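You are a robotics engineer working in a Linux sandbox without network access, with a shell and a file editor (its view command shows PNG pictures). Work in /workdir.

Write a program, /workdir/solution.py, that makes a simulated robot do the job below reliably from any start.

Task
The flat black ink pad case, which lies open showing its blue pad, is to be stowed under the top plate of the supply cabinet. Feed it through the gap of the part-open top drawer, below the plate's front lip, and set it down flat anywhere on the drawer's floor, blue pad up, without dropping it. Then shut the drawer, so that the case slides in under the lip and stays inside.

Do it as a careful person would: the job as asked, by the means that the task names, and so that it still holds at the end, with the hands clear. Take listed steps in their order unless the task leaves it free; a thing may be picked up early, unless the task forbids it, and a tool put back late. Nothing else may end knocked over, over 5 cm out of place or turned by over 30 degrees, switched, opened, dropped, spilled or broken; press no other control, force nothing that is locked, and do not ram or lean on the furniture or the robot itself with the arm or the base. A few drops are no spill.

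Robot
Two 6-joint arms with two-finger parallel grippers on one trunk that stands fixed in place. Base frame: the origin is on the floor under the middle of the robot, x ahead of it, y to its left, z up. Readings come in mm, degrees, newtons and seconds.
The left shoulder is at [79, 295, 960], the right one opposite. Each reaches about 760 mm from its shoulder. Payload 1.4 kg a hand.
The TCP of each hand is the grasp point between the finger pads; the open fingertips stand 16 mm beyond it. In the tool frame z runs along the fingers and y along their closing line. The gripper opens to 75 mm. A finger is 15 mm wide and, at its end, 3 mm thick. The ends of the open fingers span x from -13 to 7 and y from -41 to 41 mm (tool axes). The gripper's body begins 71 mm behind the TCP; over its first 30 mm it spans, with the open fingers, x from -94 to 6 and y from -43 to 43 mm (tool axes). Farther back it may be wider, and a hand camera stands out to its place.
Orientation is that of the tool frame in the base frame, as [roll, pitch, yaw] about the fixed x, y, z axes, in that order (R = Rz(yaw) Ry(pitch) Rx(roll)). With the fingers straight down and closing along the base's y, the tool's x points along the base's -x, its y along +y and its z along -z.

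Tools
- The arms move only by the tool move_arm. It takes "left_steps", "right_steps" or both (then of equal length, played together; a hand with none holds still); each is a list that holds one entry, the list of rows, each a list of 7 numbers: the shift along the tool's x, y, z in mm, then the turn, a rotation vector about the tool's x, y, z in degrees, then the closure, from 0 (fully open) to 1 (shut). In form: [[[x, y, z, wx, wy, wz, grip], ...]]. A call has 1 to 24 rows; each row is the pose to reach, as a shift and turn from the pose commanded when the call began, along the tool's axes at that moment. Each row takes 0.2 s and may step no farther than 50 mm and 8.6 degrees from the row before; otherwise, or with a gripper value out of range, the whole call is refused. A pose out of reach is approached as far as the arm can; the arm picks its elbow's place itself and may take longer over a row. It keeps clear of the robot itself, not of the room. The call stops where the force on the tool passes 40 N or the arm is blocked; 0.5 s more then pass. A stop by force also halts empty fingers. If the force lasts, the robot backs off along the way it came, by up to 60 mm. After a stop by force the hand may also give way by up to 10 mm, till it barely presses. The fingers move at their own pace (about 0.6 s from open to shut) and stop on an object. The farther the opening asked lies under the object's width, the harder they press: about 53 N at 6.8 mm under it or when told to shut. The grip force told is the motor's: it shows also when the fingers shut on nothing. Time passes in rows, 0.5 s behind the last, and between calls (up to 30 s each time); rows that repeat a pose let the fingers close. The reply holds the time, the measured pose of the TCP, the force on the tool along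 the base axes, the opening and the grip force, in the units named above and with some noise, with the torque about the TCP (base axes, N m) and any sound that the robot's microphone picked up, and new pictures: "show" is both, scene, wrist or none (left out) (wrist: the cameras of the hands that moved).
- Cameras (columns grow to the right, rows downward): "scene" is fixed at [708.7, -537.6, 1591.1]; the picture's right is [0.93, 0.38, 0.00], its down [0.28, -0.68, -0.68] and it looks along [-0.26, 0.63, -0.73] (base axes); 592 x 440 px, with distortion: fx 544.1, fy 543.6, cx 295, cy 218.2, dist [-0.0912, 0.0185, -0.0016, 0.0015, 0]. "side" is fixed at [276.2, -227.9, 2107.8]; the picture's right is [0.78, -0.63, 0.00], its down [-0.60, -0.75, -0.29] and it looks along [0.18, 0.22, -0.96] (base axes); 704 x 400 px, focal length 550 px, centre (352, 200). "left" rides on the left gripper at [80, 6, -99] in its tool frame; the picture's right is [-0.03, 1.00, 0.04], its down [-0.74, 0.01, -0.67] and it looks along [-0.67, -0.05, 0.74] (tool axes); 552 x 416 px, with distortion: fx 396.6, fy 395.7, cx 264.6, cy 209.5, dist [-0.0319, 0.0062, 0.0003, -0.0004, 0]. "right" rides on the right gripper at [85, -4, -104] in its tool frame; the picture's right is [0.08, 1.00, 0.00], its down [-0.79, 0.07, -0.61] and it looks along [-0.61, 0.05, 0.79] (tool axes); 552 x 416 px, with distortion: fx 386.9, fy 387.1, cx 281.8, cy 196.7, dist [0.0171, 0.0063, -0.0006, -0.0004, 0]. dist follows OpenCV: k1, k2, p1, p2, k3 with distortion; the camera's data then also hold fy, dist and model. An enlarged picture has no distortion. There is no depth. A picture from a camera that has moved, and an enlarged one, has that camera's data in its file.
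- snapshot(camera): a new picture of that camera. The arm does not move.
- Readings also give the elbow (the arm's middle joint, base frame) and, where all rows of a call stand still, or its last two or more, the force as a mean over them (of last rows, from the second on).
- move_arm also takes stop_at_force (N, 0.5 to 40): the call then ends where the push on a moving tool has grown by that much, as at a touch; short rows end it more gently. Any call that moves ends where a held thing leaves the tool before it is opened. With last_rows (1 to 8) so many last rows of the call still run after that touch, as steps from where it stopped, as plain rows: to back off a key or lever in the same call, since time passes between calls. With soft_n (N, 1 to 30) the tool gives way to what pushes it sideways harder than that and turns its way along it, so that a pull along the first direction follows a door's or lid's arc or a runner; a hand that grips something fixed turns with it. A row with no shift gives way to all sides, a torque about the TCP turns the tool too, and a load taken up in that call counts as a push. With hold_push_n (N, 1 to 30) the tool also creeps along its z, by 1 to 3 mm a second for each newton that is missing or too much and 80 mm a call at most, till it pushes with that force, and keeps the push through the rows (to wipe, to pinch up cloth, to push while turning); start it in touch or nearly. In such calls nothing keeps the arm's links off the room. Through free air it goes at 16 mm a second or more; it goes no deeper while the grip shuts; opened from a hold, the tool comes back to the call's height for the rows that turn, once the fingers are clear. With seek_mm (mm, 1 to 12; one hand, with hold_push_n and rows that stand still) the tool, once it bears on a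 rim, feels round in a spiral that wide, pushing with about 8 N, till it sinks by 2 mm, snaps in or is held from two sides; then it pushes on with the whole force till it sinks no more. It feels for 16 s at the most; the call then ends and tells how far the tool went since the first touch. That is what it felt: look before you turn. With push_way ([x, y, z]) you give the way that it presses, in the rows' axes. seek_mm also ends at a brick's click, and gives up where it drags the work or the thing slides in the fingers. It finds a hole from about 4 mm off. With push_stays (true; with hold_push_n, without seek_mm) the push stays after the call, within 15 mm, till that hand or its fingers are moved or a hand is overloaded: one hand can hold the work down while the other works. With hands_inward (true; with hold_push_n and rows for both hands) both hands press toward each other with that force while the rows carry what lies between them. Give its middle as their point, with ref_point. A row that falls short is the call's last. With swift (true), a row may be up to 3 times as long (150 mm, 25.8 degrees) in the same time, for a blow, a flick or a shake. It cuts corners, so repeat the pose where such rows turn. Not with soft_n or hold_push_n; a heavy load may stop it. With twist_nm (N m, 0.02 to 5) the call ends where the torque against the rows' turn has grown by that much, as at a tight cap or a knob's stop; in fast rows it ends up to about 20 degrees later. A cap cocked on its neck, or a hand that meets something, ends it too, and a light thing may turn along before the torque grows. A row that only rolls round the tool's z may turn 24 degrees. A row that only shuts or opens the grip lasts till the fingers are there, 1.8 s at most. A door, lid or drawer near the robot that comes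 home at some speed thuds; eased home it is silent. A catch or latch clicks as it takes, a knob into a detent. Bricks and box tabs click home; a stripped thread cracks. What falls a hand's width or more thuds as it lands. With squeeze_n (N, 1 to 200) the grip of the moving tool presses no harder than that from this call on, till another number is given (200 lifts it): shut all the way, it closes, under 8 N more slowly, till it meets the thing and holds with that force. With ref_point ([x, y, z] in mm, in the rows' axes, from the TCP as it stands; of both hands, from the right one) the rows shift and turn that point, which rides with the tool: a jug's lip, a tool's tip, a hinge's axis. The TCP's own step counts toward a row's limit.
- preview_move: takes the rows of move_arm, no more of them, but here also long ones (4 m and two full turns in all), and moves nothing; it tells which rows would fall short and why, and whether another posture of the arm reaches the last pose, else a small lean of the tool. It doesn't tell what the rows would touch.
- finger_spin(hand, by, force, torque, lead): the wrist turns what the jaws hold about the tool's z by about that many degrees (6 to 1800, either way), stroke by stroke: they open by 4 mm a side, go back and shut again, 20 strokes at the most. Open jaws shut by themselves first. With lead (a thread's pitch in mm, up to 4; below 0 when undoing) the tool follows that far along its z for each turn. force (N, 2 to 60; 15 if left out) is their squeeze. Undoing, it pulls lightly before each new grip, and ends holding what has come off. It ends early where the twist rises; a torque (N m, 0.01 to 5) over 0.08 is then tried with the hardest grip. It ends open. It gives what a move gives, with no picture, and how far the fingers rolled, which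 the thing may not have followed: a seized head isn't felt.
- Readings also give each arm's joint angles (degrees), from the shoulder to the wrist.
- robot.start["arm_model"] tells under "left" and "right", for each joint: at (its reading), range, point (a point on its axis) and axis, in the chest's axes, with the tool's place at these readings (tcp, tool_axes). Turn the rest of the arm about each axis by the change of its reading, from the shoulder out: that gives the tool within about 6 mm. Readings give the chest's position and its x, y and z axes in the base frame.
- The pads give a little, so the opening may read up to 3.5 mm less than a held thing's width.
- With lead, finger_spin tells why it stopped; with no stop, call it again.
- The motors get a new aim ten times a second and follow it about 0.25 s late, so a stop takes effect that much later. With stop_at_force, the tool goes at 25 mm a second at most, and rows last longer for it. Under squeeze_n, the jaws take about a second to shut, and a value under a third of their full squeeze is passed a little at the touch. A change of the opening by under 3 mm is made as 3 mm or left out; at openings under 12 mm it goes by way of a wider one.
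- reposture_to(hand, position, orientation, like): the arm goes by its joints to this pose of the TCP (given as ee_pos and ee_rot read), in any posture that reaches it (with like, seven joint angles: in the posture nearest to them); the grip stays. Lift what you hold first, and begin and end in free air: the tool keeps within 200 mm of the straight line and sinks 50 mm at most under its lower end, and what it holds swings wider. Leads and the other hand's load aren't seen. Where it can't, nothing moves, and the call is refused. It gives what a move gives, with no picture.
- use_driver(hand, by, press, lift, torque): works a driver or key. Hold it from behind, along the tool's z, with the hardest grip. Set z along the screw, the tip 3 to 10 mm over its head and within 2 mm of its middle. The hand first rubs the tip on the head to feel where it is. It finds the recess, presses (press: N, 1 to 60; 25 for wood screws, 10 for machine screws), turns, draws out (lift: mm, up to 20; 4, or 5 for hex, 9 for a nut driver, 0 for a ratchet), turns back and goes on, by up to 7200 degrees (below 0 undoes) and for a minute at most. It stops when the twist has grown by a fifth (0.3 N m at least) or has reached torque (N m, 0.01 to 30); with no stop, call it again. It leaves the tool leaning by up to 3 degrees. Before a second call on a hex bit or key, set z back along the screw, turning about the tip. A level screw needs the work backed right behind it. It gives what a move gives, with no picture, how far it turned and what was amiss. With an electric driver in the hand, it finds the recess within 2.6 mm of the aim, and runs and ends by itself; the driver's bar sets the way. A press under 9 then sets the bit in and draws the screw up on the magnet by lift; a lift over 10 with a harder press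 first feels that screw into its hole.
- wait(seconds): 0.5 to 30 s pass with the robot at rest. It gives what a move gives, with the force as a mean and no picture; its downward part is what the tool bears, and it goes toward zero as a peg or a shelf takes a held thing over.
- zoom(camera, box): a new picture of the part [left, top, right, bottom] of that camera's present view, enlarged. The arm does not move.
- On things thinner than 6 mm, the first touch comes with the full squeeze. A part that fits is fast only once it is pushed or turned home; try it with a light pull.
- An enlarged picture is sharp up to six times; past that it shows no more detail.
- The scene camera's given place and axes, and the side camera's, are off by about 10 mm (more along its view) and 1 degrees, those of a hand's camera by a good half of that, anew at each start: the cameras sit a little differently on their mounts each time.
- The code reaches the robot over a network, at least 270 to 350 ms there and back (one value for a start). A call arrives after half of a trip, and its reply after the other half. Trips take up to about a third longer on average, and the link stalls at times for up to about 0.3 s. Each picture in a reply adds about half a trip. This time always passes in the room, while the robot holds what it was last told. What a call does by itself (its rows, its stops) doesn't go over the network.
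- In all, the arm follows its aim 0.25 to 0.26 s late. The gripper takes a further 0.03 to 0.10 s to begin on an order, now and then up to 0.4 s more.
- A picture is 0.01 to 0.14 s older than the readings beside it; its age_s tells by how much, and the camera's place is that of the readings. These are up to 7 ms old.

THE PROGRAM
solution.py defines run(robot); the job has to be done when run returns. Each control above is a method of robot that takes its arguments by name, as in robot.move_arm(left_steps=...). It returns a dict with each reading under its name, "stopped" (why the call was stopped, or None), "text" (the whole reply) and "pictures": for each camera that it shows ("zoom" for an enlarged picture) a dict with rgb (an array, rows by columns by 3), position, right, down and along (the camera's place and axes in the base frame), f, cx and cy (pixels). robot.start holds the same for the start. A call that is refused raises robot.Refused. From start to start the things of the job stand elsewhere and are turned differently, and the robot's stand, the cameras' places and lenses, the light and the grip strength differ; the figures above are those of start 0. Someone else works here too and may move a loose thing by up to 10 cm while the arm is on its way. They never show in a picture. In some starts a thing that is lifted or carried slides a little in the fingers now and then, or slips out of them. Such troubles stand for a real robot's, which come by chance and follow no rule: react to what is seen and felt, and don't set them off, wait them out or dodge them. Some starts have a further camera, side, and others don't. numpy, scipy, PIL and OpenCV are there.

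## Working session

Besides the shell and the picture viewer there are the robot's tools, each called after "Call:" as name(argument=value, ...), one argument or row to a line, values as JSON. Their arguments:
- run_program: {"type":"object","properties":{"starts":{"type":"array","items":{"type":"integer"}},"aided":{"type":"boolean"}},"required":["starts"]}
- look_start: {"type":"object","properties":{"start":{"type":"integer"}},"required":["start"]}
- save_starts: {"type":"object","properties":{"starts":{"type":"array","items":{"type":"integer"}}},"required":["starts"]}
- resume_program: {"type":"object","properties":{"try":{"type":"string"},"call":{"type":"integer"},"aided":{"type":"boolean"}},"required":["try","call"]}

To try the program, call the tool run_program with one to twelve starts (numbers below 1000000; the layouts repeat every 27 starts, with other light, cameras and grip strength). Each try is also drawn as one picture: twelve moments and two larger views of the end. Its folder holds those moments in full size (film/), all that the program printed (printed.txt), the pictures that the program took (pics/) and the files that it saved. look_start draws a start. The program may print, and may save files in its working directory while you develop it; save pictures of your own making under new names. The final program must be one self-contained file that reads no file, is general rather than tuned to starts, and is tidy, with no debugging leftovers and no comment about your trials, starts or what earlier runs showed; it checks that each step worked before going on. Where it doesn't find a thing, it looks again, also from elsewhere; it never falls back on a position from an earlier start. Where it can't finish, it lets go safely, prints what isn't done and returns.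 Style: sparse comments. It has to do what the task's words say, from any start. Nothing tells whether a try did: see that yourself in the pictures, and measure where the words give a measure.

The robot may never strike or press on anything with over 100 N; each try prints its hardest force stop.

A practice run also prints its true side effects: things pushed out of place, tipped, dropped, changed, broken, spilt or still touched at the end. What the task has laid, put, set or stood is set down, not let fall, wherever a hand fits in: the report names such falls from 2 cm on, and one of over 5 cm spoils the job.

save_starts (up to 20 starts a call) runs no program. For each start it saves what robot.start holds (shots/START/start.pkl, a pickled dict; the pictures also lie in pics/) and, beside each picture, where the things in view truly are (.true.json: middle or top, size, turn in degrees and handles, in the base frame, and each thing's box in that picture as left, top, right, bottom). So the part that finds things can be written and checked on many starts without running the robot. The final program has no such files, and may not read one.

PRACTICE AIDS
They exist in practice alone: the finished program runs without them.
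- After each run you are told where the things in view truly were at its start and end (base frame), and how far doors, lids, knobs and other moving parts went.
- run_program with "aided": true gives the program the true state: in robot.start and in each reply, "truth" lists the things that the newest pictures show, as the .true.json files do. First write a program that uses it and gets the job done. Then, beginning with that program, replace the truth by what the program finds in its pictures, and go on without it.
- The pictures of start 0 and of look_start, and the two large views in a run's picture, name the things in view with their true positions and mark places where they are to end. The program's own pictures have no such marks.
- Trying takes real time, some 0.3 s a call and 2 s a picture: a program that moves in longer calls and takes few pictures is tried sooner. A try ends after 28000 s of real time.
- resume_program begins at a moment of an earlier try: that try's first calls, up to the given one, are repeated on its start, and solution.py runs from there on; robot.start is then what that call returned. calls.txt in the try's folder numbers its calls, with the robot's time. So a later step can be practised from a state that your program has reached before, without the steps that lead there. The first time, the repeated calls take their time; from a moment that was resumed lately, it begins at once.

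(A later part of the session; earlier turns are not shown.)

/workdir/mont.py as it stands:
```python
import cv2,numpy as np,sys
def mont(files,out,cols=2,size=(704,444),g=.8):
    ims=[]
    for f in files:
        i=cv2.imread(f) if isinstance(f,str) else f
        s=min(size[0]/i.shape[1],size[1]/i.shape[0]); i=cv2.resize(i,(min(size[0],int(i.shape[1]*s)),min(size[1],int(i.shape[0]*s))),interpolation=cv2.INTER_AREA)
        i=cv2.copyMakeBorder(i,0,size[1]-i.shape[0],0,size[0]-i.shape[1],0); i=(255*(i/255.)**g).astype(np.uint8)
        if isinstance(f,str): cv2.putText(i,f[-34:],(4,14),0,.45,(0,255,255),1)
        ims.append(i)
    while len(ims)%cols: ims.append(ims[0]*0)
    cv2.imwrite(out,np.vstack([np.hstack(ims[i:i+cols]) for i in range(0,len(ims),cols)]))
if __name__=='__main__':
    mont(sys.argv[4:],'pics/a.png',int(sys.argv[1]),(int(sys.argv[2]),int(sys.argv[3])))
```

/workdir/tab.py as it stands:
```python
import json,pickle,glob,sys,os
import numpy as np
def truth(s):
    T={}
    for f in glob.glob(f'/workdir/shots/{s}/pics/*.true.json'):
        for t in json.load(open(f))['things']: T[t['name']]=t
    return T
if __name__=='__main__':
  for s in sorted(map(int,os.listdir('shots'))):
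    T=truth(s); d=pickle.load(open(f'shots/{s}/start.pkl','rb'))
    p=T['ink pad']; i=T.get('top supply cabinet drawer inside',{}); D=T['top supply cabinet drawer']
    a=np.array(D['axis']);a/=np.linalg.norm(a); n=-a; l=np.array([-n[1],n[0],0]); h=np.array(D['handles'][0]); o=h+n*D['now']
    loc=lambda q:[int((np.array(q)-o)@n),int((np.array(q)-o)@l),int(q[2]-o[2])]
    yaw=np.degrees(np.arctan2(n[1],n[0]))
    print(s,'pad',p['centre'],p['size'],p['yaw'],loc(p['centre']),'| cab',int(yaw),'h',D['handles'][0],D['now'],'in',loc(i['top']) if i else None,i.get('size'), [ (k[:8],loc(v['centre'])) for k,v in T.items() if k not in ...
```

Call:
run_program(
  starts=[41,97,7,9,10,11,12,13,14,15,23,24],
)

```text
start 41: the program ran to its end; ended at 156 s after 78 calls; force stops 0; side effects: none; picture: runs/023_start41/film.png
truly, at the start (base frame, mm): ink pad middle [735.0, 175.0, 899.0], turned -25.0 degrees; top supply cabinet drawer inside top [697.0, 148.0, 753.0], turned -135.0 degrees; top supply cabinet drawer middle [650.0, 195.0, 772.0], slid to 219.8 (shut 0.0, open 475.0)
truly, at the end (base frame, mm): ink pad middle [765.0, 51.0, 761.0], turned -45.0 degrees; top supply cabinet drawer middle [806.0, 40.0, 772.0], slid to 0.2 (shut 0.0, open 475.0); wrapped notebook pack middle [388.0, -488.0, 1064.0], turned 177.0 degrees; wrapped notebook pack middle [314.0, -599.0, 1064.0], turned -138.0 degrees
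truly, parts that move: top supply cabinet drawer slides from 0 (shut) to 475 (open) mm: 219.8 at the start, 0 to 219.8 on the way, 0.2 at the end; notebook cover turns from 0 (shut) to 185 (open) degrees: -0 at the start, -0 to -0 on the way, -0 at the end; second supply cabinet drawer slides from 0 (shut) to 475 (open) mm: 0 at the start, 0 to 0 on the way, 0 at the end; third supply cabinet drawer slides from 0 (shut) to 475 (open) mm: 0 at the start, 0 to 0 on the way, 0 at the end

start 97: the program ran to its end; ended at 182 s after 88 calls; force stops 0; side effects: none; picture: runs/023_start97/film.png
truly, at the start (base frame, mm): ink pad middle [703.0, 182.0, 916.0], turned 38.0 degrees; top supply cabinet drawer inside top [758.0, 154.0, 770.0], turned -41.0 degrees; top supply cabinet drawer middle [715.0, 104.0, 789.0], slid to 185.0 (shut 0.0, open 475.0); roll of clear tape middle [631.0, 190.0, 782.0], turned 31.0 degrees
truly, at the end (base frame, mm): ink pad middle [833.0, 174.0, 778.0], turned 50.0 degrees; top supply cabinet drawer middle [835.0, 245.0, 789.0], slid to -0.0 (shut 0.0, open 475.0)
truly, parts that move: top supply cabinet drawer slides from 0 (shut) to 475 (open) mm: 185 at the start, -0 to 185 on the way, -0 at the end; second supply cabinet drawer slides from 0 (shut) to 475 (open) mm: 0 at the start, 0 to 0 on the way, 0 at the end; third supply cabinet drawer slides from 0 (shut) to 475 (open) mm: 0 at the start, 0 to 0 on the way, 0 at the end
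Trying again: the case is no longer where it was.

start 7: the program ran to its end; ended at 131 s after 60 calls; force stops 0; side effects: none; picture: runs/023_start7/film.png
truly, at the start (base frame, mm): ink pad middle [513.0, 349.0, 912.0], turned 66.0 degrees; top supply cabinet drawer middle [655.0, 184.0, 785.0], slid to 185.0 (shut 0.0, open 475.0); roll of clear tape middle [548.0, 275.0, 778.0], turned 132.0 degrees
truly, at the end (base frame, mm): ink pad middle [766.0, 276.0, 775.0], turned 51.0 degrees; top supply cabinet drawer middle [771.0, 327.0, 785.0], slid to -0.0 (shut 0.0, open 475.0); roll of clear tape middle [666.0, 420.0, 778.0], turned 132.0 degrees
truly, parts that move: top supply cabinet drawer slides from 0 (shut) to 475 (open) mm: 185 at the start, -0 to 185 on the way, -0 at the end; second supply cabinet drawer slides from 0 (shut) to 475 (open) mm: 0 at the start, 0 to 0 on the way, 0 at the end; third supply cabinet drawer slides from 0 (shut) to 475 (open) mm: 0 at the start, 0 to 0 on the way, 0 at the end
Trying again: the case is no longer where it was.

start 9: the program ran to its end; ended at 124 s after 57 calls; force stops 0; side effects: none; picture: runs/023_start9/film.png
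truly, at the start (base frame, mm): ink pad middle [616.0, 280.0, 905.0], turned 89.0 degrees; top supply cabinet drawer middle [720.0, 100.0, 777.0], slid to 185.0 (shut 0.0, open 475.0)
truly, at the end (base frame, mm): ink pad middle [851.0, 174.0, 767.0], turned 44.0 degrees; top supply cabinet drawer middle [854.0, 228.0, 777.0], slid to 0.0 (shut 0.0, open 475.0)
truly, parts that move: top supply cabinet drawer slides from 0 (shut) to 475 (open) mm: 185 at the start, -0 to 185 on the way, 0 at the end; second supply cabinet drawer slides from 0 (shut) to 475 (open) mm: 0 at the start, 0 to 0 on the way, 0 at the end; third supply cabinet drawer slides from 0 (shut) to 475 (open) mm: 0 at the start, 0 to 0 on the way, 0 at the end

start 10: the program ran to its end; ended at 143 s after 64 calls; force stops 0; side effects: none; picture: runs/023_start10/film.png
truly, at the start (base frame, mm): ink pad middle [639.0, 175.0, 911.0], turned -84.0 degrees; top supply cabinet drawer middle [658.0, 84.0, 784.0], slid to 185.0 (shut 0.0, open 475.0)
truly, at the end (base frame, mm): ink pad middle [760.0, 178.0, 773.0], turned -134.0 degrees; top supply cabinet drawer middle [787.0, 217.0, 784.0], slid to -0.0 (shut 0.0, open 475.0)
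truly, parts that move: top supply cabinet drawer slides from 0 (shut) to 475 (open) mm: 185 at the start, -0 to 185 on the way, -0 at the end; second supply cabinet drawer slides from 0 (shut) to 475 (open) mm: 0 at the start, 0 to 0 on the way, 0 at the end; third supply cabinet drawer slides from 0 (shut) to 475 (open) mm: 0 at the start, 0 to 0 on the way, 0 at the end

start 11: the program ran to its end; ended at 122 s after 56 calls; force stops 0; side effects: none; picture: runs/023_start11/film.png
truly, at the start (base frame, mm): ink pad middle [425.0, 578.0, 911.0], turned -169.0 degrees; top supply cabinet drawer inside top [596.0, 618.0, 765.0], turned 3.0 degrees; top supply cabinet drawer middle [599.0, 551.0, 784.0], slid to 175.0 (shut 0.0, open 475.0); roll of clear tape middle [432.0, 588.0, 777.0], turned 133.0 degrees
truly, at the end (base frame, mm): ink pad middle [619.0, 675.0, 773.0], turned 93.0 degrees; top supply cabinet drawer middle [589.0, 726.0, 784.0], slid to -0.0 (shut 0.0, open 475.0)
truly, parts that move: top supply cabinet drawer slides from 0 (shut) to 475 (open) mm: 175 at the start, -0 to 175 on the way, -0 at the end; second supply cabinet drawer slides from 0 (shut) to 475 (open) mm: 0 at the start, 0 to 0 on the way, 0 at the end; third supply cabinet drawer slides from 0 (shut) to 475 (open) mm: 0 at the start, 0 to 0 on the way, 0 at the end

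start 12: the program ran to its end; ended at 115 s after 55 calls; force stops 0; side effects: none; picture: runs/023_start12/film.png
truly, at the start (base frame, mm): ink pad middle [403.0, 674.0, 903.0], turned -65.0 degrees; top supply cabinet drawer inside top [556.0, 652.0, 757.0], turned -2.0 degrees; top supply cabinet drawer middle [554.0, 585.0, 776.0], slid to 196.3 (shut 0.0, open 475.0); roll of clear tape middle [390.0, 636.0, 769.0], turned 128.0 degrees; rubber stamp middle [399.0, 813.0, 934.0], turned 88.0 degrees
truly, at the end (base frame, mm): ink pad middle [553.0, 737.0, 765.0], turned -90.0 degrees; top supply cabinet drawer middle [559.0, 781.0, 776.0], slid to -0.0 (shut 0.0, open 475.0); packing carton middle [480.0, -675.0, 1034.0], turned 88.0 degrees
truly, parts that move: top supply cabinet drawer slides from 0 (shut) to 475 (open) mm: 196.3 at the start, -0 to 196.3 on the way, -0 at the end; second supply cabinet drawer slides from 0 (shut) to 475 (open) mm: 0 at the start, 0 to 0 on the way, 0 at the end; third supply cabinet drawer slides from 0 (shut) to 475 (open) mm: 0 at the start, 0 to 0 on the way, 0 at the end

start 13: the program ran to its end; ended at 111 s after 53 calls; force stops 0; side effects: none; picture: runs/023_start13/film.png
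truly, at the start (base frame, mm): ink pad middle [571.0, 330.0, 906.0], turned 39.0 degrees; top supply cabinet drawer middle [653.0, 140.0, 779.0], slid to 219.2 (shut 0.0, open 475.0); roll of clear tape middle [553.0, 280.0, 772.0], turned 91.0 degrees
truly, at the end (base frame, mm): ink pad middle [787.0, 265.0, 768.0], turned 51.0 degrees; top supply cabinet drawer middle [790.0, 311.0, 779.0], slid to -0.0 (shut 0.0, open 475.0); rubber stamp middle [681.0, 434.0, 937.0], turned 51.0 degrees
truly, parts that move: top supply cabinet drawer slides from 0 (shut) to 475 (open) mm: 219.2 at the start, -0 to 219.2 on the way, -0 at the end; second supply cabinet drawer slides from 0 (shut) to 475 (open) mm: 0 at the start, 0 to 0 on the way, 0 at the end; third supply cabinet drawer slides from 0 (shut) to 475 (open) mm: 0 at the start, 0 to 0 on the way, 0 at the end

start 14: the program ran to its end; ended at 113 s after 54 calls; force stops 0; side effects: none; picture: runs/023_start14/film.png
truly, at the start (base frame, mm): ink pad middle [534.0, 30.0, 910.0], turned 65.0 degrees; top supply cabinet drawer inside top [593.0, 25.0, 764.0], turned -45.0 degrees; top supply cabinet drawer middle [546.0, -23.0, 783.0], slid to 174.6 (shut 0.0, open 475.0); roll of clear tape middle [462.0, 127.0, 776.0], turned 85.0 degrees
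truly, at the end (base frame, mm): ink pad middle [654.0, 48.0, 772.0], turned 44.0 degrees; top supply cabinet drawer middle [669.0, 101.0, 783.0], slid to 0.1 (shut 0.0, open 475.0); roll of clear tape middle [587.0, 253.0, 776.0], turned 85.0 degrees
truly, parts that move: top supply cabinet drawer slides from 0 (shut) to 475 (open) mm: 174.6 at the start, -0 to 174.6 on the way, 0.1 at the end; second supply cabinet drawer slides from 0 (shut) to 475 (open) mm: 0 at the start, 0 to 0 on the way, 0 at the end; notebook cover turns from 0 (shut) to 185 (open) degrees: -0 at the start, -0 to -0 on the way, -0 at the end; third supply cabinet drawer slides from 0 (shut) to 475 (open) mm: 0 at the start, 0 to 0 on the way, 0 at the end

start 15: the program ran to its end; ended at 127 s after 60 calls; force stops 0; side effects: none; picture: runs/023_start15/film.png
truly, at the start (base frame, mm): ink pad middle [567.0, 95.0, 903.0], turned -95.0 degrees; top supply cabinet drawer inside top [623.0, -20.0, 757.0], turned -43.0 degrees; top supply cabinet drawer middle [577.0, -68.0, 776.0], slid to 215.9 (shut 0.0, open 475.0); roll of clear tape middle [489.0, 79.0, 769.0], turned 87.0 degrees; pen middle [664.0, 24.0, 762.0], turned 125.0 degrees
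truly, at the end (base frame, mm): ink pad middle [703.0, 53.0, 765.0], turned -141.0 degrees; top supply cabinet drawer middle [725.0, 89.0, 776.0], slid to -0.0 (shut 0.0, open 475.0)
truly, parts that move: top supply cabinet drawer slides from 0 (shut) to 475 (open) mm: 215.9 at the start, -0 to 215.9 on the way, -0 at the end; second supply cabinet drawer slides from 0 (shut) to 475 (open) mm: 0 at the start, 0 to 0 on the way, 0 at the end; third supply cabinet drawer slides from 0 (shut) to 475 (open) mm: 0 at the start, 0 to 0 on the way, 0 at the end

start 23: the program ran to its end; ended at 153 s after 73 calls; force stops 0; side effects: none; picture: runs/023_start23/film.png
truly, at the start (base frame, mm): ink pad middle [608.0, -495.0, 896.0], turned -128.0 degrees; top supply cabinet drawer inside top [499.0, -457.0, 750.0], turned -179.0 degrees; top supply cabinet drawer middle [498.0, -391.0, 769.0], slid to 212.1 (shut 0.0, open 475.0); rubber stamp middle [486.0, -630.0, 927.0], turned -89.0 degrees; roll of clear tape middle [663.0, -435.0, 762.0], turned -49.0 degrees
truly, at the end (base frame, mm): ink pad middle [475.0, -560.0, 759.0], turned -91.0 degrees; top supply cabinet drawer middle [501.0, -603.0, 769.0], slid to -0.0 (shut 0.0, open 475.0); rubber stamp middle [486.0, -630.0, 927.0], turned -89.0 degrees
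truly, parts that move: top supply cabinet drawer slides from 0 (shut) to 475 (open) mm: 212.1 at the start, -0 to 212.1 on the way, -0 at the end; second supply cabinet drawer slides from 0 (shut) to 475 (open) mm: 0 at the start, 0 to 0 on the way, 0 at the end

start 24: the program ran to its end; ended at 118 s after 57 calls; force stops 0; side effects: none; picture: runs/023_start24/film.png
truly, at the start (base frame, mm): ink pad middle [584.0, 269.0, 896.0], turned 64.0 degrees; top supply cabinet drawer inside top [727.0, 153.0, 751.0], turned -43.0 degrees; top supply cabinet drawer middle [682.0, 104.0, 769.0], slid to 207.8 (shut 0.0, open 475.0)
truly, at the end (base frame, mm): ink pad middle [797.0, 218.0, 759.0], turned 40.0 degrees; top supply cabinet drawer middle [823.0, 256.0, 769.0], slid to -0.0 (shut 0.0, open 475.0); rubber stamp middle [720.0, 390.0, 927.0], turned 47.0 degrees
truly, parts that move: top supply cabinet drawer slides from 0 (shut) to 475 (open) mm: 207.8 at the start, -0 to 207.8 on the way, -0 at the end; second supply cabinet drawer slides from 0 (shut) to 475 (open) mm: 0 at the start, 0 to 0 on the way, 0 at the end; third supply cabinet drawer slides from 0 (shut) to 475 (open) mm: 0 at the start, 0 to 0 on the way, 0 at the end
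```

View /workdir/runs/023_start97/film.png

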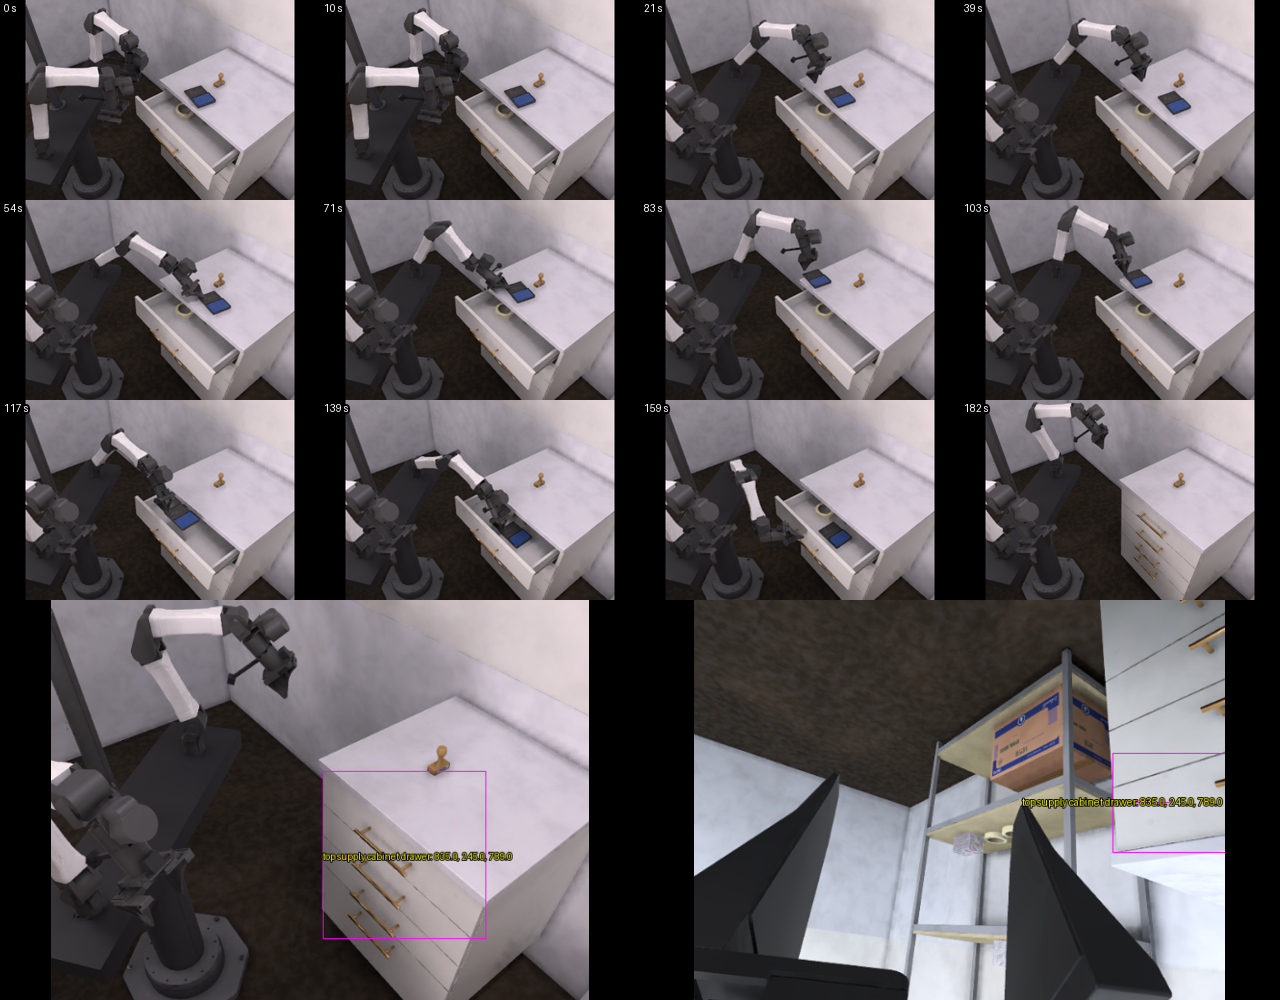

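Call:
run_program(
  starts=[25,26,30,39,50,61,63,69,72,89,94,96],
)

```text
start 25: the program ran to its end; ended at 112 s after 51 calls; force stops 0; side effects: none; picture: runs/024_start25/film.png
truly, at the start (base frame, mm): ink pad middle [451.0, 394.0, 914.0], turned 104.0 degrees; top supply cabinet drawer inside top [591.0, 401.0, 768.0], turned -6.0 degrees; top supply cabinet drawer middle [584.0, 335.0, 787.0], slid to 202.7 (shut 0.0, open 475.0); roll of clear tape middle [425.0, 398.0, 780.0], turned 124.0 degrees
truly, at the end (base frame, mm): ink pad middle [621.0, 499.0, 776.0], turned 85.0 degrees; top supply cabinet drawer middle [605.0, 537.0, 787.0], slid to -0.0 (shut 0.0, open 475.0); roll of clear tape middle [446.0, 601.0, 780.0], turned 124.0 degrees; rubber stamp middle [630.0, 561.0, 945.0], turned 84.0 degrees
truly, parts that move: top supply cabinet drawer slides from 0 (shut) to 475 (open) mm: 202.7 at the start, -0 to 202.7 on the way, -0 at the end; second supply cabinet drawer slides from 0 (shut) to 475 (open) mm: 0 at the start, 0 to 0 on the way, 0 at the end; third supply cabinet drawer slides from 0 (shut) to 475 (open) mm: 0 at the start, 0 to 0 on the way, 0 at the end

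start 26: the program ran to its end; ended at 125 s after 60 calls; force stops 0; side effects: none; picture: runs/024_start26/film.png
truly, at the start (base frame, mm): ink pad middle [530.0, 327.0, 914.0], turned -70.0 degrees; top supply cabinet drawer middle [645.0, 146.0, 787.0], slid to 197.2 (shut 0.0, open 475.0); roll of clear tape middle [547.0, 287.0, 780.0], turned 91.0 degrees
truly, at the end (base frame, mm): ink pad middle [769.0, 254.0, 776.0], turned -128.0 degrees; top supply cabinet drawer middle [770.0, 298.0, 787.0], slid to -0.0 (shut 0.0, open 475.0)
truly, parts that move: top supply cabinet drawer slides from 0 (shut) to 475 (open) mm: 197.2 at the start, -0 to 197.2 on the way, -0 at the end; second supply cabinet drawer slides from 0 (shut) to 475 (open) mm: 0 at the start, 0 to 0 on the way, 0 at the end; notebook cover turns from 0 (shut) to 185 (open) degrees: -0 at the start, -0 to -0 on the way, -0 at the end; third supply cabinet drawer slides from 0 (shut) to 475 (open) mm: 0 at the start, 0 to 0 on the way, 0 at the end
Trying again: the case is no longer where it was.

start 30: the program ran to its end; ended at 113 s after 52 calls; force stops 0; side effects: none; picture: runs/024_start30/film.png
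truly, at the start (base frame, mm): ink pad middle [481.0, 175.0, 907.0], turned 86.0 degrees; top supply cabinet drawer middle [602.0, -10.0, 780.0], slid to 168.4 (shut 0.0, open 475.0); roll of clear tape middle [524.0, 143.0, 773.0], turned 83.0 degrees
truly, at the end (base frame, mm): ink pad middle [688.0, 63.0, 769.0], turned 42.0 degrees; top supply cabinet drawer middle [726.0, 104.0, 780.0], slid to 0.1 (shut 0.0, open 475.0); rubber stamp middle [694.0, 179.0, 938.0], turned 43.0 degrees; roll of clear tape middle [650.0, 259.0, 773.0], turned 83.0 degrees
truly, parts that move: top supply cabinet drawer slides from 0 (shut) to 475 (open) mm: 168.4 at the start, 0 to 168.4 on the way, 0.1 at the end; second supply cabinet drawer slides from 0 (shut) to 475 (open) mm: 0 at the start, 0 to 0 on the way, 0 at the end; third supply cabinet drawer slides from 0 (shut) to 475 (open) mm: 0 at the start, 0 to 0 on the way, 0 at the end

start 39: the program ran to its end; ended at 26 s after 10 calls; force stops 0; side effects: none; picture: runs/024_start39/film.png
truly, at the start (base frame, mm): ink pad middle [921.0, -5.0, 910.0], turned 160.0 degrees; top supply cabinet drawer inside top [819.0, -120.0, 764.0], turned -137.0 degrees; top supply cabinet drawer middle [774.0, -72.0, 783.0], slid to 164.2 (shut 0.0, open 475.0)
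truly, at the end (base frame, mm): ink pad middle [921.0, -5.0, 910.0], turned 160.0 degrees; top supply cabinet drawer inside top [819.0, -120.0, 764.0], turned -137.0 degrees; top supply cabinet drawer middle [774.0, -72.0, 783.0], slid to 164.2 (shut 0.0, open 475.0); wrapped notebook pack middle [448.0, -747.0, 1075.0], turned -135.0 degrees
truly, parts that move: top supply cabinet drawer slides from 0 (shut) to 475 (open) mm: 164.2 at the start, 164.2 to 164.2 on the way, 164.2 at the end
The case is not stowed and the drawer is not shut: the arms cannot reach the case and a free place for it.

start 50: the program ran to its end; ended at 241 s after 117 calls; force stops 0; side effects: none; picture: runs/024_start50/film.png
truly, at the start (base frame, mm): ink pad middle [704.0, 295.0, 907.0], turned 7.0 degrees; top supply cabinet drawer middle [728.0, 164.0, 780.0], slid to 185.0 (shut 0.0, open 475.0)
truly, at the end (base frame, mm): ink pad middle [852.0, 221.0, 769.0], turned 122.0 degrees; top supply cabinet drawer middle [857.0, 296.0, 780.0], slid to -0.0 (shut 0.0, open 475.0)
truly, parts that move: top supply cabinet drawer slides from 0 (shut) to 475 (open) mm: 185 at the start, -0 to 185 on the way, -0 at the end; second supply cabinet drawer slides from 0 (shut) to 475 (open) mm: 0 at the start, 0 to 0 on the way, 0 at the end; notebook cover turns from 0 (shut) to 185 (open) degrees: -0 at the start, -0 to -0 on the way, -0 at the end; third supply cabinet drawer slides from 0 (shut) to 475 (open) mm: 0 at the start, 0 to 0 on the way, 0 at the end
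Trying again: the case is no longer where it was.

start 61: the program ran to its end; ended at 111 s after 50 calls; force stops 0; side effects: none; picture: runs/024_start61/film.png
truly, at the start (base frame, mm): ink pad middle [544.0, 388.0, 902.0], turned 66.0 degrees; top supply cabinet drawer inside top [748.0, 299.0, 756.0], turned -39.0 degrees; top supply cabinet drawer middle [706.0, 247.0, 775.0], slid to 153.7 (shut 0.0, open 475.0)
truly, at the end (base frame, mm): ink pad middle [749.0, 332.0, 765.0], turned 49.0 degrees; top supply cabinet drawer middle [803.0, 367.0, 775.0], slid to -0.0 (shut 0.0, open 475.0); wall-side short flap middle [-10.0, -575.0, 1240.0], turned to 100.0 degrees (shut 0.0, open 100.0)
truly, parts that move: top supply cabinet drawer slides from 0 (shut) to 475 (open) mm: 153.7 at the start, -0 to 153.7 on the way, -0 at the end; wall-side short flap turns from 0 (shut) to 100 (open) degrees: 100 at the start, 100 to 100 on the way, 100 at the end; second supply cabinet drawer slides from 0 (shut) to 475 (open) mm: 0 at the start, 0 to 0 on the way, 0 at the end; third supply cabinet drawer slides from 0 (shut) to 475 (open) mm: 0 at the start, 0 to 0 on the way, 0 at the end

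start 63: the program ran to its end; ended at 29 s after 10 calls; force stops 0; side effects: none; picture: runs/024_start63/film.png
truly, at the start (base frame, mm): ink pad middle [856.0, -133.0, 902.0], turned -1.0 degrees; top supply cabinet drawer middle [697.0, -259.0, 775.0], slid to 155.9 (shut 0.0, open 475.0)
truly, at the end (base frame, mm): ink pad middle [856.0, -133.0, 902.0], turned -1.0 degrees; top supply cabinet drawer middle [697.0, -259.0, 775.0], slid to 155.9 (shut 0.0, open 475.0); wall-side short flap middle [-28.0, 552.0, 1240.0], turned to 100.0 degrees (shut 0.0, open 100.0)
truly, parts that move: top supply cabinet drawer slides from 0 (shut) to 475 (open) mm: 155.9 at the start, 155.9 to 155.9 on the way, 155.9 at the end; wall-side short flap turns from 0 (shut) to 100 (open) degrees: 100 at the start, 100 to 100 on the way, 100 at the end; second supply cabinet drawer slides from 0 (shut) to 475 (open) mm: 0 at the start, 0 to 0 on the way, 0 at the end
The case is not stowed and the drawer is not shut: the arms cannot reach the case and a free place for it.

start 69: the program ran to its end; ended at 146 s after 65 calls; force stops 0; side effects: none; picture: runs/024_start69/film.png
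truly, at the start (base frame, mm): ink pad middle [705.0, 241.0, 913.0], turned -95.0 degrees; top supply cabinet drawer inside top [781.0, 148.0, 768.0], turned -43.0 degrees; top supply cabinet drawer middle [736.0, 100.0, 786.0], slid to 185.0 (shut 0.0, open 475.0)
truly, at the end (base frame, mm): ink pad middle [793.0, 223.0, 776.0], turned -140.0 degrees; top supply cabinet drawer middle [863.0, 235.0, 786.0], slid to -0.0 (shut 0.0, open 475.0)
truly, parts that move: top supply cabinet drawer slides from 0 (shut) to 475 (open) mm: 185 at the start, -0 to 185 on the way, -0 at the end; second supply cabinet drawer slides from 0 (shut) to 475 (open) mm: 0 at the start, 0 to 0 on the way, 0 at the end; third supply cabinet drawer slides from 0 (shut) to 475 (open) mm: 0 at the start, 0 to 0 on the way, 0 at the end

start 72: the program ran to its end; ended at 169 s after 73 calls; force stops 0; side effects: none; picture: runs/024_start72/film.png
truly, at the start (base frame, mm): ink pad middle [705.0, 227.0, 915.0], turned -74.0 degrees; top supply cabinet drawer middle [694.0, 176.0, 788.0], slid to 153.5 (shut 0.0, open 475.0); roll of clear tape middle [602.0, 321.0, 781.0], turned 88.0 degrees
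truly, at the end (base frame, mm): ink pad middle [750.0, 256.0, 777.0], turned -139.0 degrees; top supply cabinet drawer middle [796.0, 290.0, 788.0], slid to -0.0 (shut 0.0, open 475.0)
truly, parts that move: top supply cabinet drawer slides from 0 (shut) to 475 (open) mm: 153.5 at the start, -0 to 153.5 on the way, -0 at the end; second supply cabinet drawer slides from 0 (shut) to 475 (open) mm: 0 at the start, 0 to 0 on the way, 0 at the end; third supply cabinet drawer slides from 0 (shut) to 475 (open) mm: 0 at the start, 0 to 0 on the way, 0 at the end
Trying again: the case is no longer where it was.

start 89: the program ran to its end; ended at 180 s after 82 calls; force stops 0; side effects: none; picture: runs/024_start89/film.png
truly, at the start (base frame, mm): ink pad middle [685.0, -679.0, 900.0], turned -8.0 degrees; top supply cabinet drawer middle [507.0, -638.0, 773.0], slid to 185.0 (shut 0.0, open 475.0)
truly, at the end (base frame, mm): ink pad middle [532.0, -781.0, 763.0], turned 88.0 degrees; top supply cabinet drawer middle [504.0, -823.0, 773.0], slid to -0.0 (shut 0.0, open 475.0); packing carton middle [566.0, 634.0, 1031.0], turned -91.0 degrees
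truly, parts that move: top supply cabinet drawer slides from 0 (shut) to 475 (open) mm: 185 at the start, 0 to 185 on the way, -0 at the end; second supply cabinet drawer slides from 0 (shut) to 475 (open) mm: 0 at the start, 0 to 0 on the way, 0 at the end; third supply cabinet drawer slides from 0 (shut) to 475 (open) mm: 0 at the start, 0 to 0 on the way, 0 at the end
Trying again: the case is no longer where it was.

start 94: the program ran to its end; ended at 198 s after 99 calls; force stops 0; side effects: none; picture: runs/024_start94/film.png
truly, at the start (base frame, mm): ink pad middle [640.0, 735.0, 903.0], turned -6.0 degrees; top supply cabinet drawer middle [598.0, 546.0, 776.0], slid to 185.0 (shut 0.0, open 475.0)
truly, at the end (base frame, mm): ink pad middle [723.0, 613.0, 766.0], turned 6.0 degrees; top supply cabinet drawer middle [781.0, 566.0, 776.0], slid to -0.0 (shut 0.0, open 475.0)
truly, parts that move: top supply cabinet drawer slides from 0 (shut) to 475 (open) mm: 185 at the start, -0 to 185 on the way, -0 at the end; second supply cabinet drawer slides from 0 (shut) to 475 (open) mm: 0 at the start, 0 to 0 on the way, 0 at the end; third supply cabinet drawer slides from 0 (shut) to 475 (open) mm: 0 at the start, 0 to 0 on the way, 0 at the end

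start 96: the program ran to its end; ended at 196 s after 95 calls; force stops 0; side effects: none; picture: runs/024_start96/film.png
truly, at the start (base frame, mm): ink pad middle [705.0, 241.0, 912.0], turned -95.0 degrees; top supply cabinet drawer inside top [790.0, 157.0, 766.0], turned -43.0 degrees; top supply cabinet drawer middle [744.0, 109.0, 785.0], slid to 172.4 (shut 0.0, open 475.0)
truly, at the end (base frame, mm): ink pad middle [831.0, 228.0, 774.0], turned 136.0 degrees; top supply cabinet drawer middle [863.0, 234.0, 785.0], slid to -0.0 (shut 0.0, open 475.0)
truly, parts that move: top supply cabinet drawer slides from 0 (shut) to 475 (open) mm: 172.4 at the start, -0 to 172.4 on the way, -0 at the end; second supply cabinet drawer slides from 0 (shut) to 475 (open) mm: 0 at the start, 0 to 0 on the way, 0 at the end; third supply cabinet drawer slides from 0 (shut) to 475 (open) mm: 0 at the start, 0 to 0 on the way, 0 at the end
```

```bash
cd /workdir/dev && cat t_plan.py util.py && cat p1_view.py
```

```text
import os;os.environ['OMP_NUM_THREADS']=os.environ['OPENBLAS_NUM_THREADS']='1'
from util import *
exec(parts(0,1,2,3,4,5))
import time,multiprocessing as mp
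cv2.setNumThreads(1)
R={r[:2]:r for r in pickle.load(open('cab.pkl','rb'))}
class Rb: pass
def setup(s):
    rb=Rb();rb.start=d=load(s);Tr=truth(s);M,o=true_cab(Tr);M=M@shift(26,0,101.3);room=Room(M,o);room.case=laid(inv(M)@true_case(Tr))
    v=View(d['pictures']['scene']);r=R[s,'scene']
    for h in('left','right'):k=Kinematics(d,h);c,rr=k.balls(k.joints(reading(d,h))[0],75);v.hide_balls(c,rr+16)
    for lv in(0,FLOOR): room.clutter[lv]=find_clutter(v,r[8],r[9],lv,room.case)
    if 'roll of clear tape' in Tr:
        c=apply(inv(M),np.array(Tr['roll of clear tape']['centre']));room.clutter[FLOOR]+=[box(c[0]-54,c[0]+54,c[1]-54,c[1]+54,FLOOR,FLOOR+39)]
    arms=[Arm(rb,h,room) for h in('left','right')]
    for arm, other in itertools.permutations(arms):
        centres, radii = other.kin.balls(other.joints(rest_pose(other))[0], OPEN)
        arm.body = np.array([*TRUNK, bounds(np.vstack([centres, other.kin.base]), radii.max() + 10)])
    return room,arms
L=[]
def log(*a):L.append(a)
def one(s):
    room,arms=setup(s);t=time.time();p=next_move(arms,room,2);t=time.time()-t;c=L[-1][1]
    d=min(norm(apply(a.origin(),a.kin.base)[:2]-room.case[:2,3]) for a in arms)
    out=f'{s} yaw{yaw_of(room.T):.0f} o{room.opening:.0f} d{d:.0f} t{t:.0f} '+' '.join(map(str,L[-1][1:]))
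    if p and p.goal is None:
        sp,c1=best_spot(p.arm,inv(p.hold));w,c2=way_in(p.arm,inv(p.hold),sp);out+=f' {apply(sp,TIP)[:2].round()} {c1:.1f} {c2:.1f} tilt{tilt_of(w@inv(p.hold)).max():.0f}'
    P=[push_pose(a) for a in arms];i=np.argmin([q[1] for q in P])
    try:
        for a in arms:a.follow=lambda p,pace,a=a:setattr(a,'q',a.joints(p[-1])[0]);a.grip=lambda w,a=a:setattr(a,'width',w);park(a)
        arms[i].travel(shift(-room.opening-30)@P[i][0]);assert P[i][1]<4
    except (Trouble,AssertionError) as t:c=99;out+=f' PUSH {P[i][1]} {t}'
    return c,out
if __name__=='__main__':
    O=mp.Pool(2).map(one,eval(sys.argv[1]),1);th=float(sys.argv[2])
    for c,o in O:
        if c>th:print(o)
    print(np.percentile([c for c,o in O],[25,50,75,90]),sum('STOP' in o for c,o in O))
import sys; sys.path.insert(0,'/workdir')
import pickle,numpy as np,cv2,json,glob
from tab import truth
from mont import mont
from scipy.spatial.transform import Rotation as Ro
np.set_printoptions(suppress=True,precision=1,linewidth=170)
def load(s): return pickle.load(open(f'/workdir/shots/{s}/start.pkl','rb'))
def true_cab(T):
    D=T['top supply cabinet drawer'];a=np.array(D['axis']);n=-a/np.linalg.norm(a)
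    M=np.eye(4);M[:3,0]=n;M[:3,1]=[-n[1],n[0],0];M[:3,3]=np.array(D['handles'][0])+n*D['now'];return M,D['now']
def true_case(T):
    p=T['ink pad'];M=np.eye(4);M[:3,:3]=Ro.from_euler('z',p['yaw'],degrees=True).as_matrix();M[:3,3]=np.array(p['centre'])-[0,0,8];return M
def prj(p,X):
    R=np.array([p['right'],p['down'],p['along']]);c=(X-p['position'])@R.T;x=c[...,0]/c[...,2];y=c[...,1]/c[...,2]
    k=p.get('dist',np.zeros(5));r=x*x+y*y;g=1+k[0]*r+k[1]*r*r
    return np.stack([p['f']*(x*g+2*k[2]*x*y+k[3]*(r+2*x*x))+p['cx'],p.get('fy',p['f'])*(y*g+k[2]*(r+2*y*y)+2*k[3]*x*y)+p['cy']],-1)
def parts(*n):
    fs=sorted(glob.glob('/workdir/dev/p[0-9]_*.py'));return ''.join(open(f).read() for f in fs if not n or int(f.split('/p')[-1][0]) in n)
def overlay(v,shapes,poses,sc=1):
    im=cv2.resize(v.rgb[...,::-1],None,fx=sc,fy=sc);h=cv2.resize(v.hidden,None,fx=sc,fy=sc)>0;im[h]=im[h]*.8+np.array([0,0,50])
    for sh,T,col in zip(shapes,poses,((0,255,0),(0,255,255),(0,0,255),(255,0,255))):
        p=sh(np.linalg.inv(T)[:3,3])[0];L=p@T[:3,:3].T+T[:3,3];uv=v.pixels(L[L[:,2]>20])
        for q in uv: cv2.circle(im,tuple(((q+.5)*sc).astype(int)),1,col,-1)
    return im
# ---------------------------------------------------------------- pictures

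class View:
    """A picture with its camera; `hidden` marks pixels that the robot may cover."""

    def __init__(self, picture):
        axes = np.array([picture[k] for k in ('right', 'down', 'along')], float).T
        self.T = pose(Rotation.from_matrix(axes).as_matrix(), picture['position'])
        self.f = np.array([picture['f'], picture.get('fy', picture['f'])], float)
        self.c = np.array([picture['cx'], picture['cy']]) - 0.5
        self.dist = np.zeros(5) if picture.get('dist') is None else np.array(picture['dist'], float)
        self.rgb = np.asarray(picture['rgb'])
        self.size = np.array(self.rgb.shape[1::-1])
        self.log = np.log(cv2.GaussianBlur(self.rgb.astype(np.float32), (0, 0), 0.8) + 12)
        self.shade = np.exp(self.log * 0.7) @ np.float32([0.2, 0.3, 0.5]) / 22
        log = self.log[::4, ::4].reshape(-1, 3)
        self.tone = self.log - np.median(log[log.min(1) >= np.percentile(log.min(1), 75)], 0)
        red, green, blue = np.moveaxis(self.tone, 2, 0)
        self.tint = (np.exp(blue) - np.exp(red)) * 1.5
        self.warm = ramp(red - blue, 0.2, 0.4) * ramp(red, -1.1, -0.8) * ramp(green - blue, 0.08, 0.18)
        self.pale = ramp(green, -1.0, -0.6) * (1 - ramp(np.abs(red - blue), 0.15, 0.3))
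        self.hidden = np.zeros(self.rgb.shape[:2], np.uint8)
        self.spacing = 1        # the least pixels between edge samples

    def pixels(self, local):
        """Pixels of points that are given in the camera's frame."""
        z = np.maximum(local[..., 2], 1.0)
        x, y = np.clip(local[..., 0] / z, -30, 30), np.clip(local[..., 1] / z, -30, 30)
        k1, k2, p1, p2, k3 = self.dist
        r = x * x + y * y
        near = r < 1.5
        g = 1 + near * r * (k1 + r * (k2 + r * k3))
        return self.c + self.f * np.stack([x * g + near * (2 * p1 * x * y + p2 * (r + 2 * x * x)),
                                           y * g + near * (2 * p2 * x * y + p1 * (r + 2 * y * y))], -1)

    def project(self, points):
        return self.pixels(apply(inv(self.T), points))

    def rays(self, uv):
        K = np.array([[self.f[0], 0, self.c[0]], [0, self.f[1], self.c[1]], [0, 0, 1]])
        xy = cv2.undistortPoints(np.array(uv, float).reshape(-1, 1, 2), K, self.dist)[:, 0]
        return np.c_[xy, np.ones(len(xy))]

    def sees(self, uv, margin=3):
        inside = ((uv > margin) & (uv < self.size - 1 - margin)).all(-1)
        ij = np.clip(uv, 0, self.size - 1).astype(int)
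        return inside & (self.hidden[ij[..., 1], ij[..., 0]] == 0)

    def hide(self, parts, rim):
        """Marks convex parts (corner points in the base frame), grown by `rim` mm."""
        for corners in parts:
            local = apply(inv(self.T), corners)
            local = local[local[:, 2] > 15]
            if len(local) > 2:
                hull = cv2.convexHull(self.pixels(local).astype(np.int32))
                cv2.fillConvexPoly(self.hidden, hull, 1)
                width = int(np.clip(2 * rim * self.f[0] / local[:, 2].mean(), 1, 200))
                cv2.polylines(self.hidden, [hull], True, 1, width)

    def hide_balls(self, centres, radii):
        local = apply(inv(self.T), centres)
        for (u, v), depth, radius in zip(self.pixels(local), local[:, 2], radii):
            if depth > radius:
                cv2.circle(self.hidden, (int(u), int(v)), int(radius * self.f[0] / depth), 1, -1)


def sample(image, uv):
    uv = np.asarray(uv, np.float32)
    grid = uv.reshape(len(uv), -1, 2)
    out = cv2.remap(image, grid, None, cv2.INTER_LINEAR, borderMode=cv2.BORDER_REPLICATE)
    return out.reshape(uv.shape[:-1] + image.shape[2:])


def blocked(eye, points, boxes):
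    """Which points lie behind one of the boxes, as seen from the eye."""
    way = (eye - points)[:, None]
    way = np.where(np.abs(way) < 1e-6, 1e-6, way)
    a = (boxes[:, 0] + 0.2 - points[:, None]) / way
    b = (boxes[:, 1] - 0.2 - points[:, None]) / way
    enter, leave = np.minimum(a, b).max(-1), np.maximum(a, b).min(-1)
    return ((enter < leave) & (leave > 0) & (enter < 1)).any(1)


def box_edges(boxes, eye, step, skip=0.0):
    """Points on the edges that the eye sees, their directions, their boxes and whether they are outline."""
    rows = []
    for k, b in enumerate(boxes):
        facing = np.array([eye < b[0], eye > b[1]])
        for a, i, j in itertools.product(range(3), (0, 1), (0, 1)):
            u, v = (a + 1) % 3, (a + 2) % 3
            length = b[1, a] - b[0, a] - 2 * skip
            if length >= step and (facing[i, u] or facing[j, v]):
                n = int(length / step)
                row = np.zeros((n, 8))
                row[:, a] = b[0, a] + skip + (np.arange(n) + 0.5) * length / n
                row[:, u], row[:, v], row[:, 3 + a] = b[i, u], b[j, v], 1
                row[:, 6:] = k, facing[i, u] != facing[j, v]
                rows.append(row)
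    rows = np.vstack(rows)
    rows = rows[~blocked(eye, rows[:, :3], boxes)]
    return rows[:, :3], rows[:, 3:6], rows[:, 6].astype(int), rows[:, 7] > 0


def edge_normals(view, T, points, ways):
    uv = view.pixels(apply(T, points))
    along = unit(view.pixels(apply(T, points + ways)) - uv)
    return uv, along[:, ::-1] * (1, -1)


def slopes(image, uv, normal, reach):
    """The picture's slope across each edge point, from -reach to reach pixels."""
    across = np.arange(-reach - 1, reach + 2)[None, :, None, None] * normal[:, None, None]
    along = np.arange(-3, 4, 1.5)[None, None, :, None] * (normal[:, ::-1] * (1, -1))[:, None, None]
    profile = sample(image, uv[:, None, None] + across + along).mean(2)
    return (profile[:, 2:] - profile[:, :-2]) / 2


def nearest_peak(strength, least):
    """Offset of the best peak in each row, preferring near ones, and its weight."""
    reach = strength.shape[1] // 2
    left, mid, right = strength[:, :-2], strength[:, 1:-1], strength[:, 2:]
    offsets = np.arange(-reach + 1, reach)
    peak = (mid >= left) & (mid > right) & (mid > least)
    merit = peak * np.sqrt(np.clip(mid, 0, 8 * least)) * np.exp(-(offsets / reach) ** 2)
    rows, k = np.arange(len(mid)), merit.argmax(1)
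    a, b, c = left[rows, k], mid[rows, k], right[rows, k]
    fine = np.clip(0.5 * (c - a) / np.maximum(2 * b - a - c, 1e-6), -0.5, 0.5)
    return offsets[k] + fine, peak[rows, k] * np.clip(b / (3 * least), 0, 1)
```

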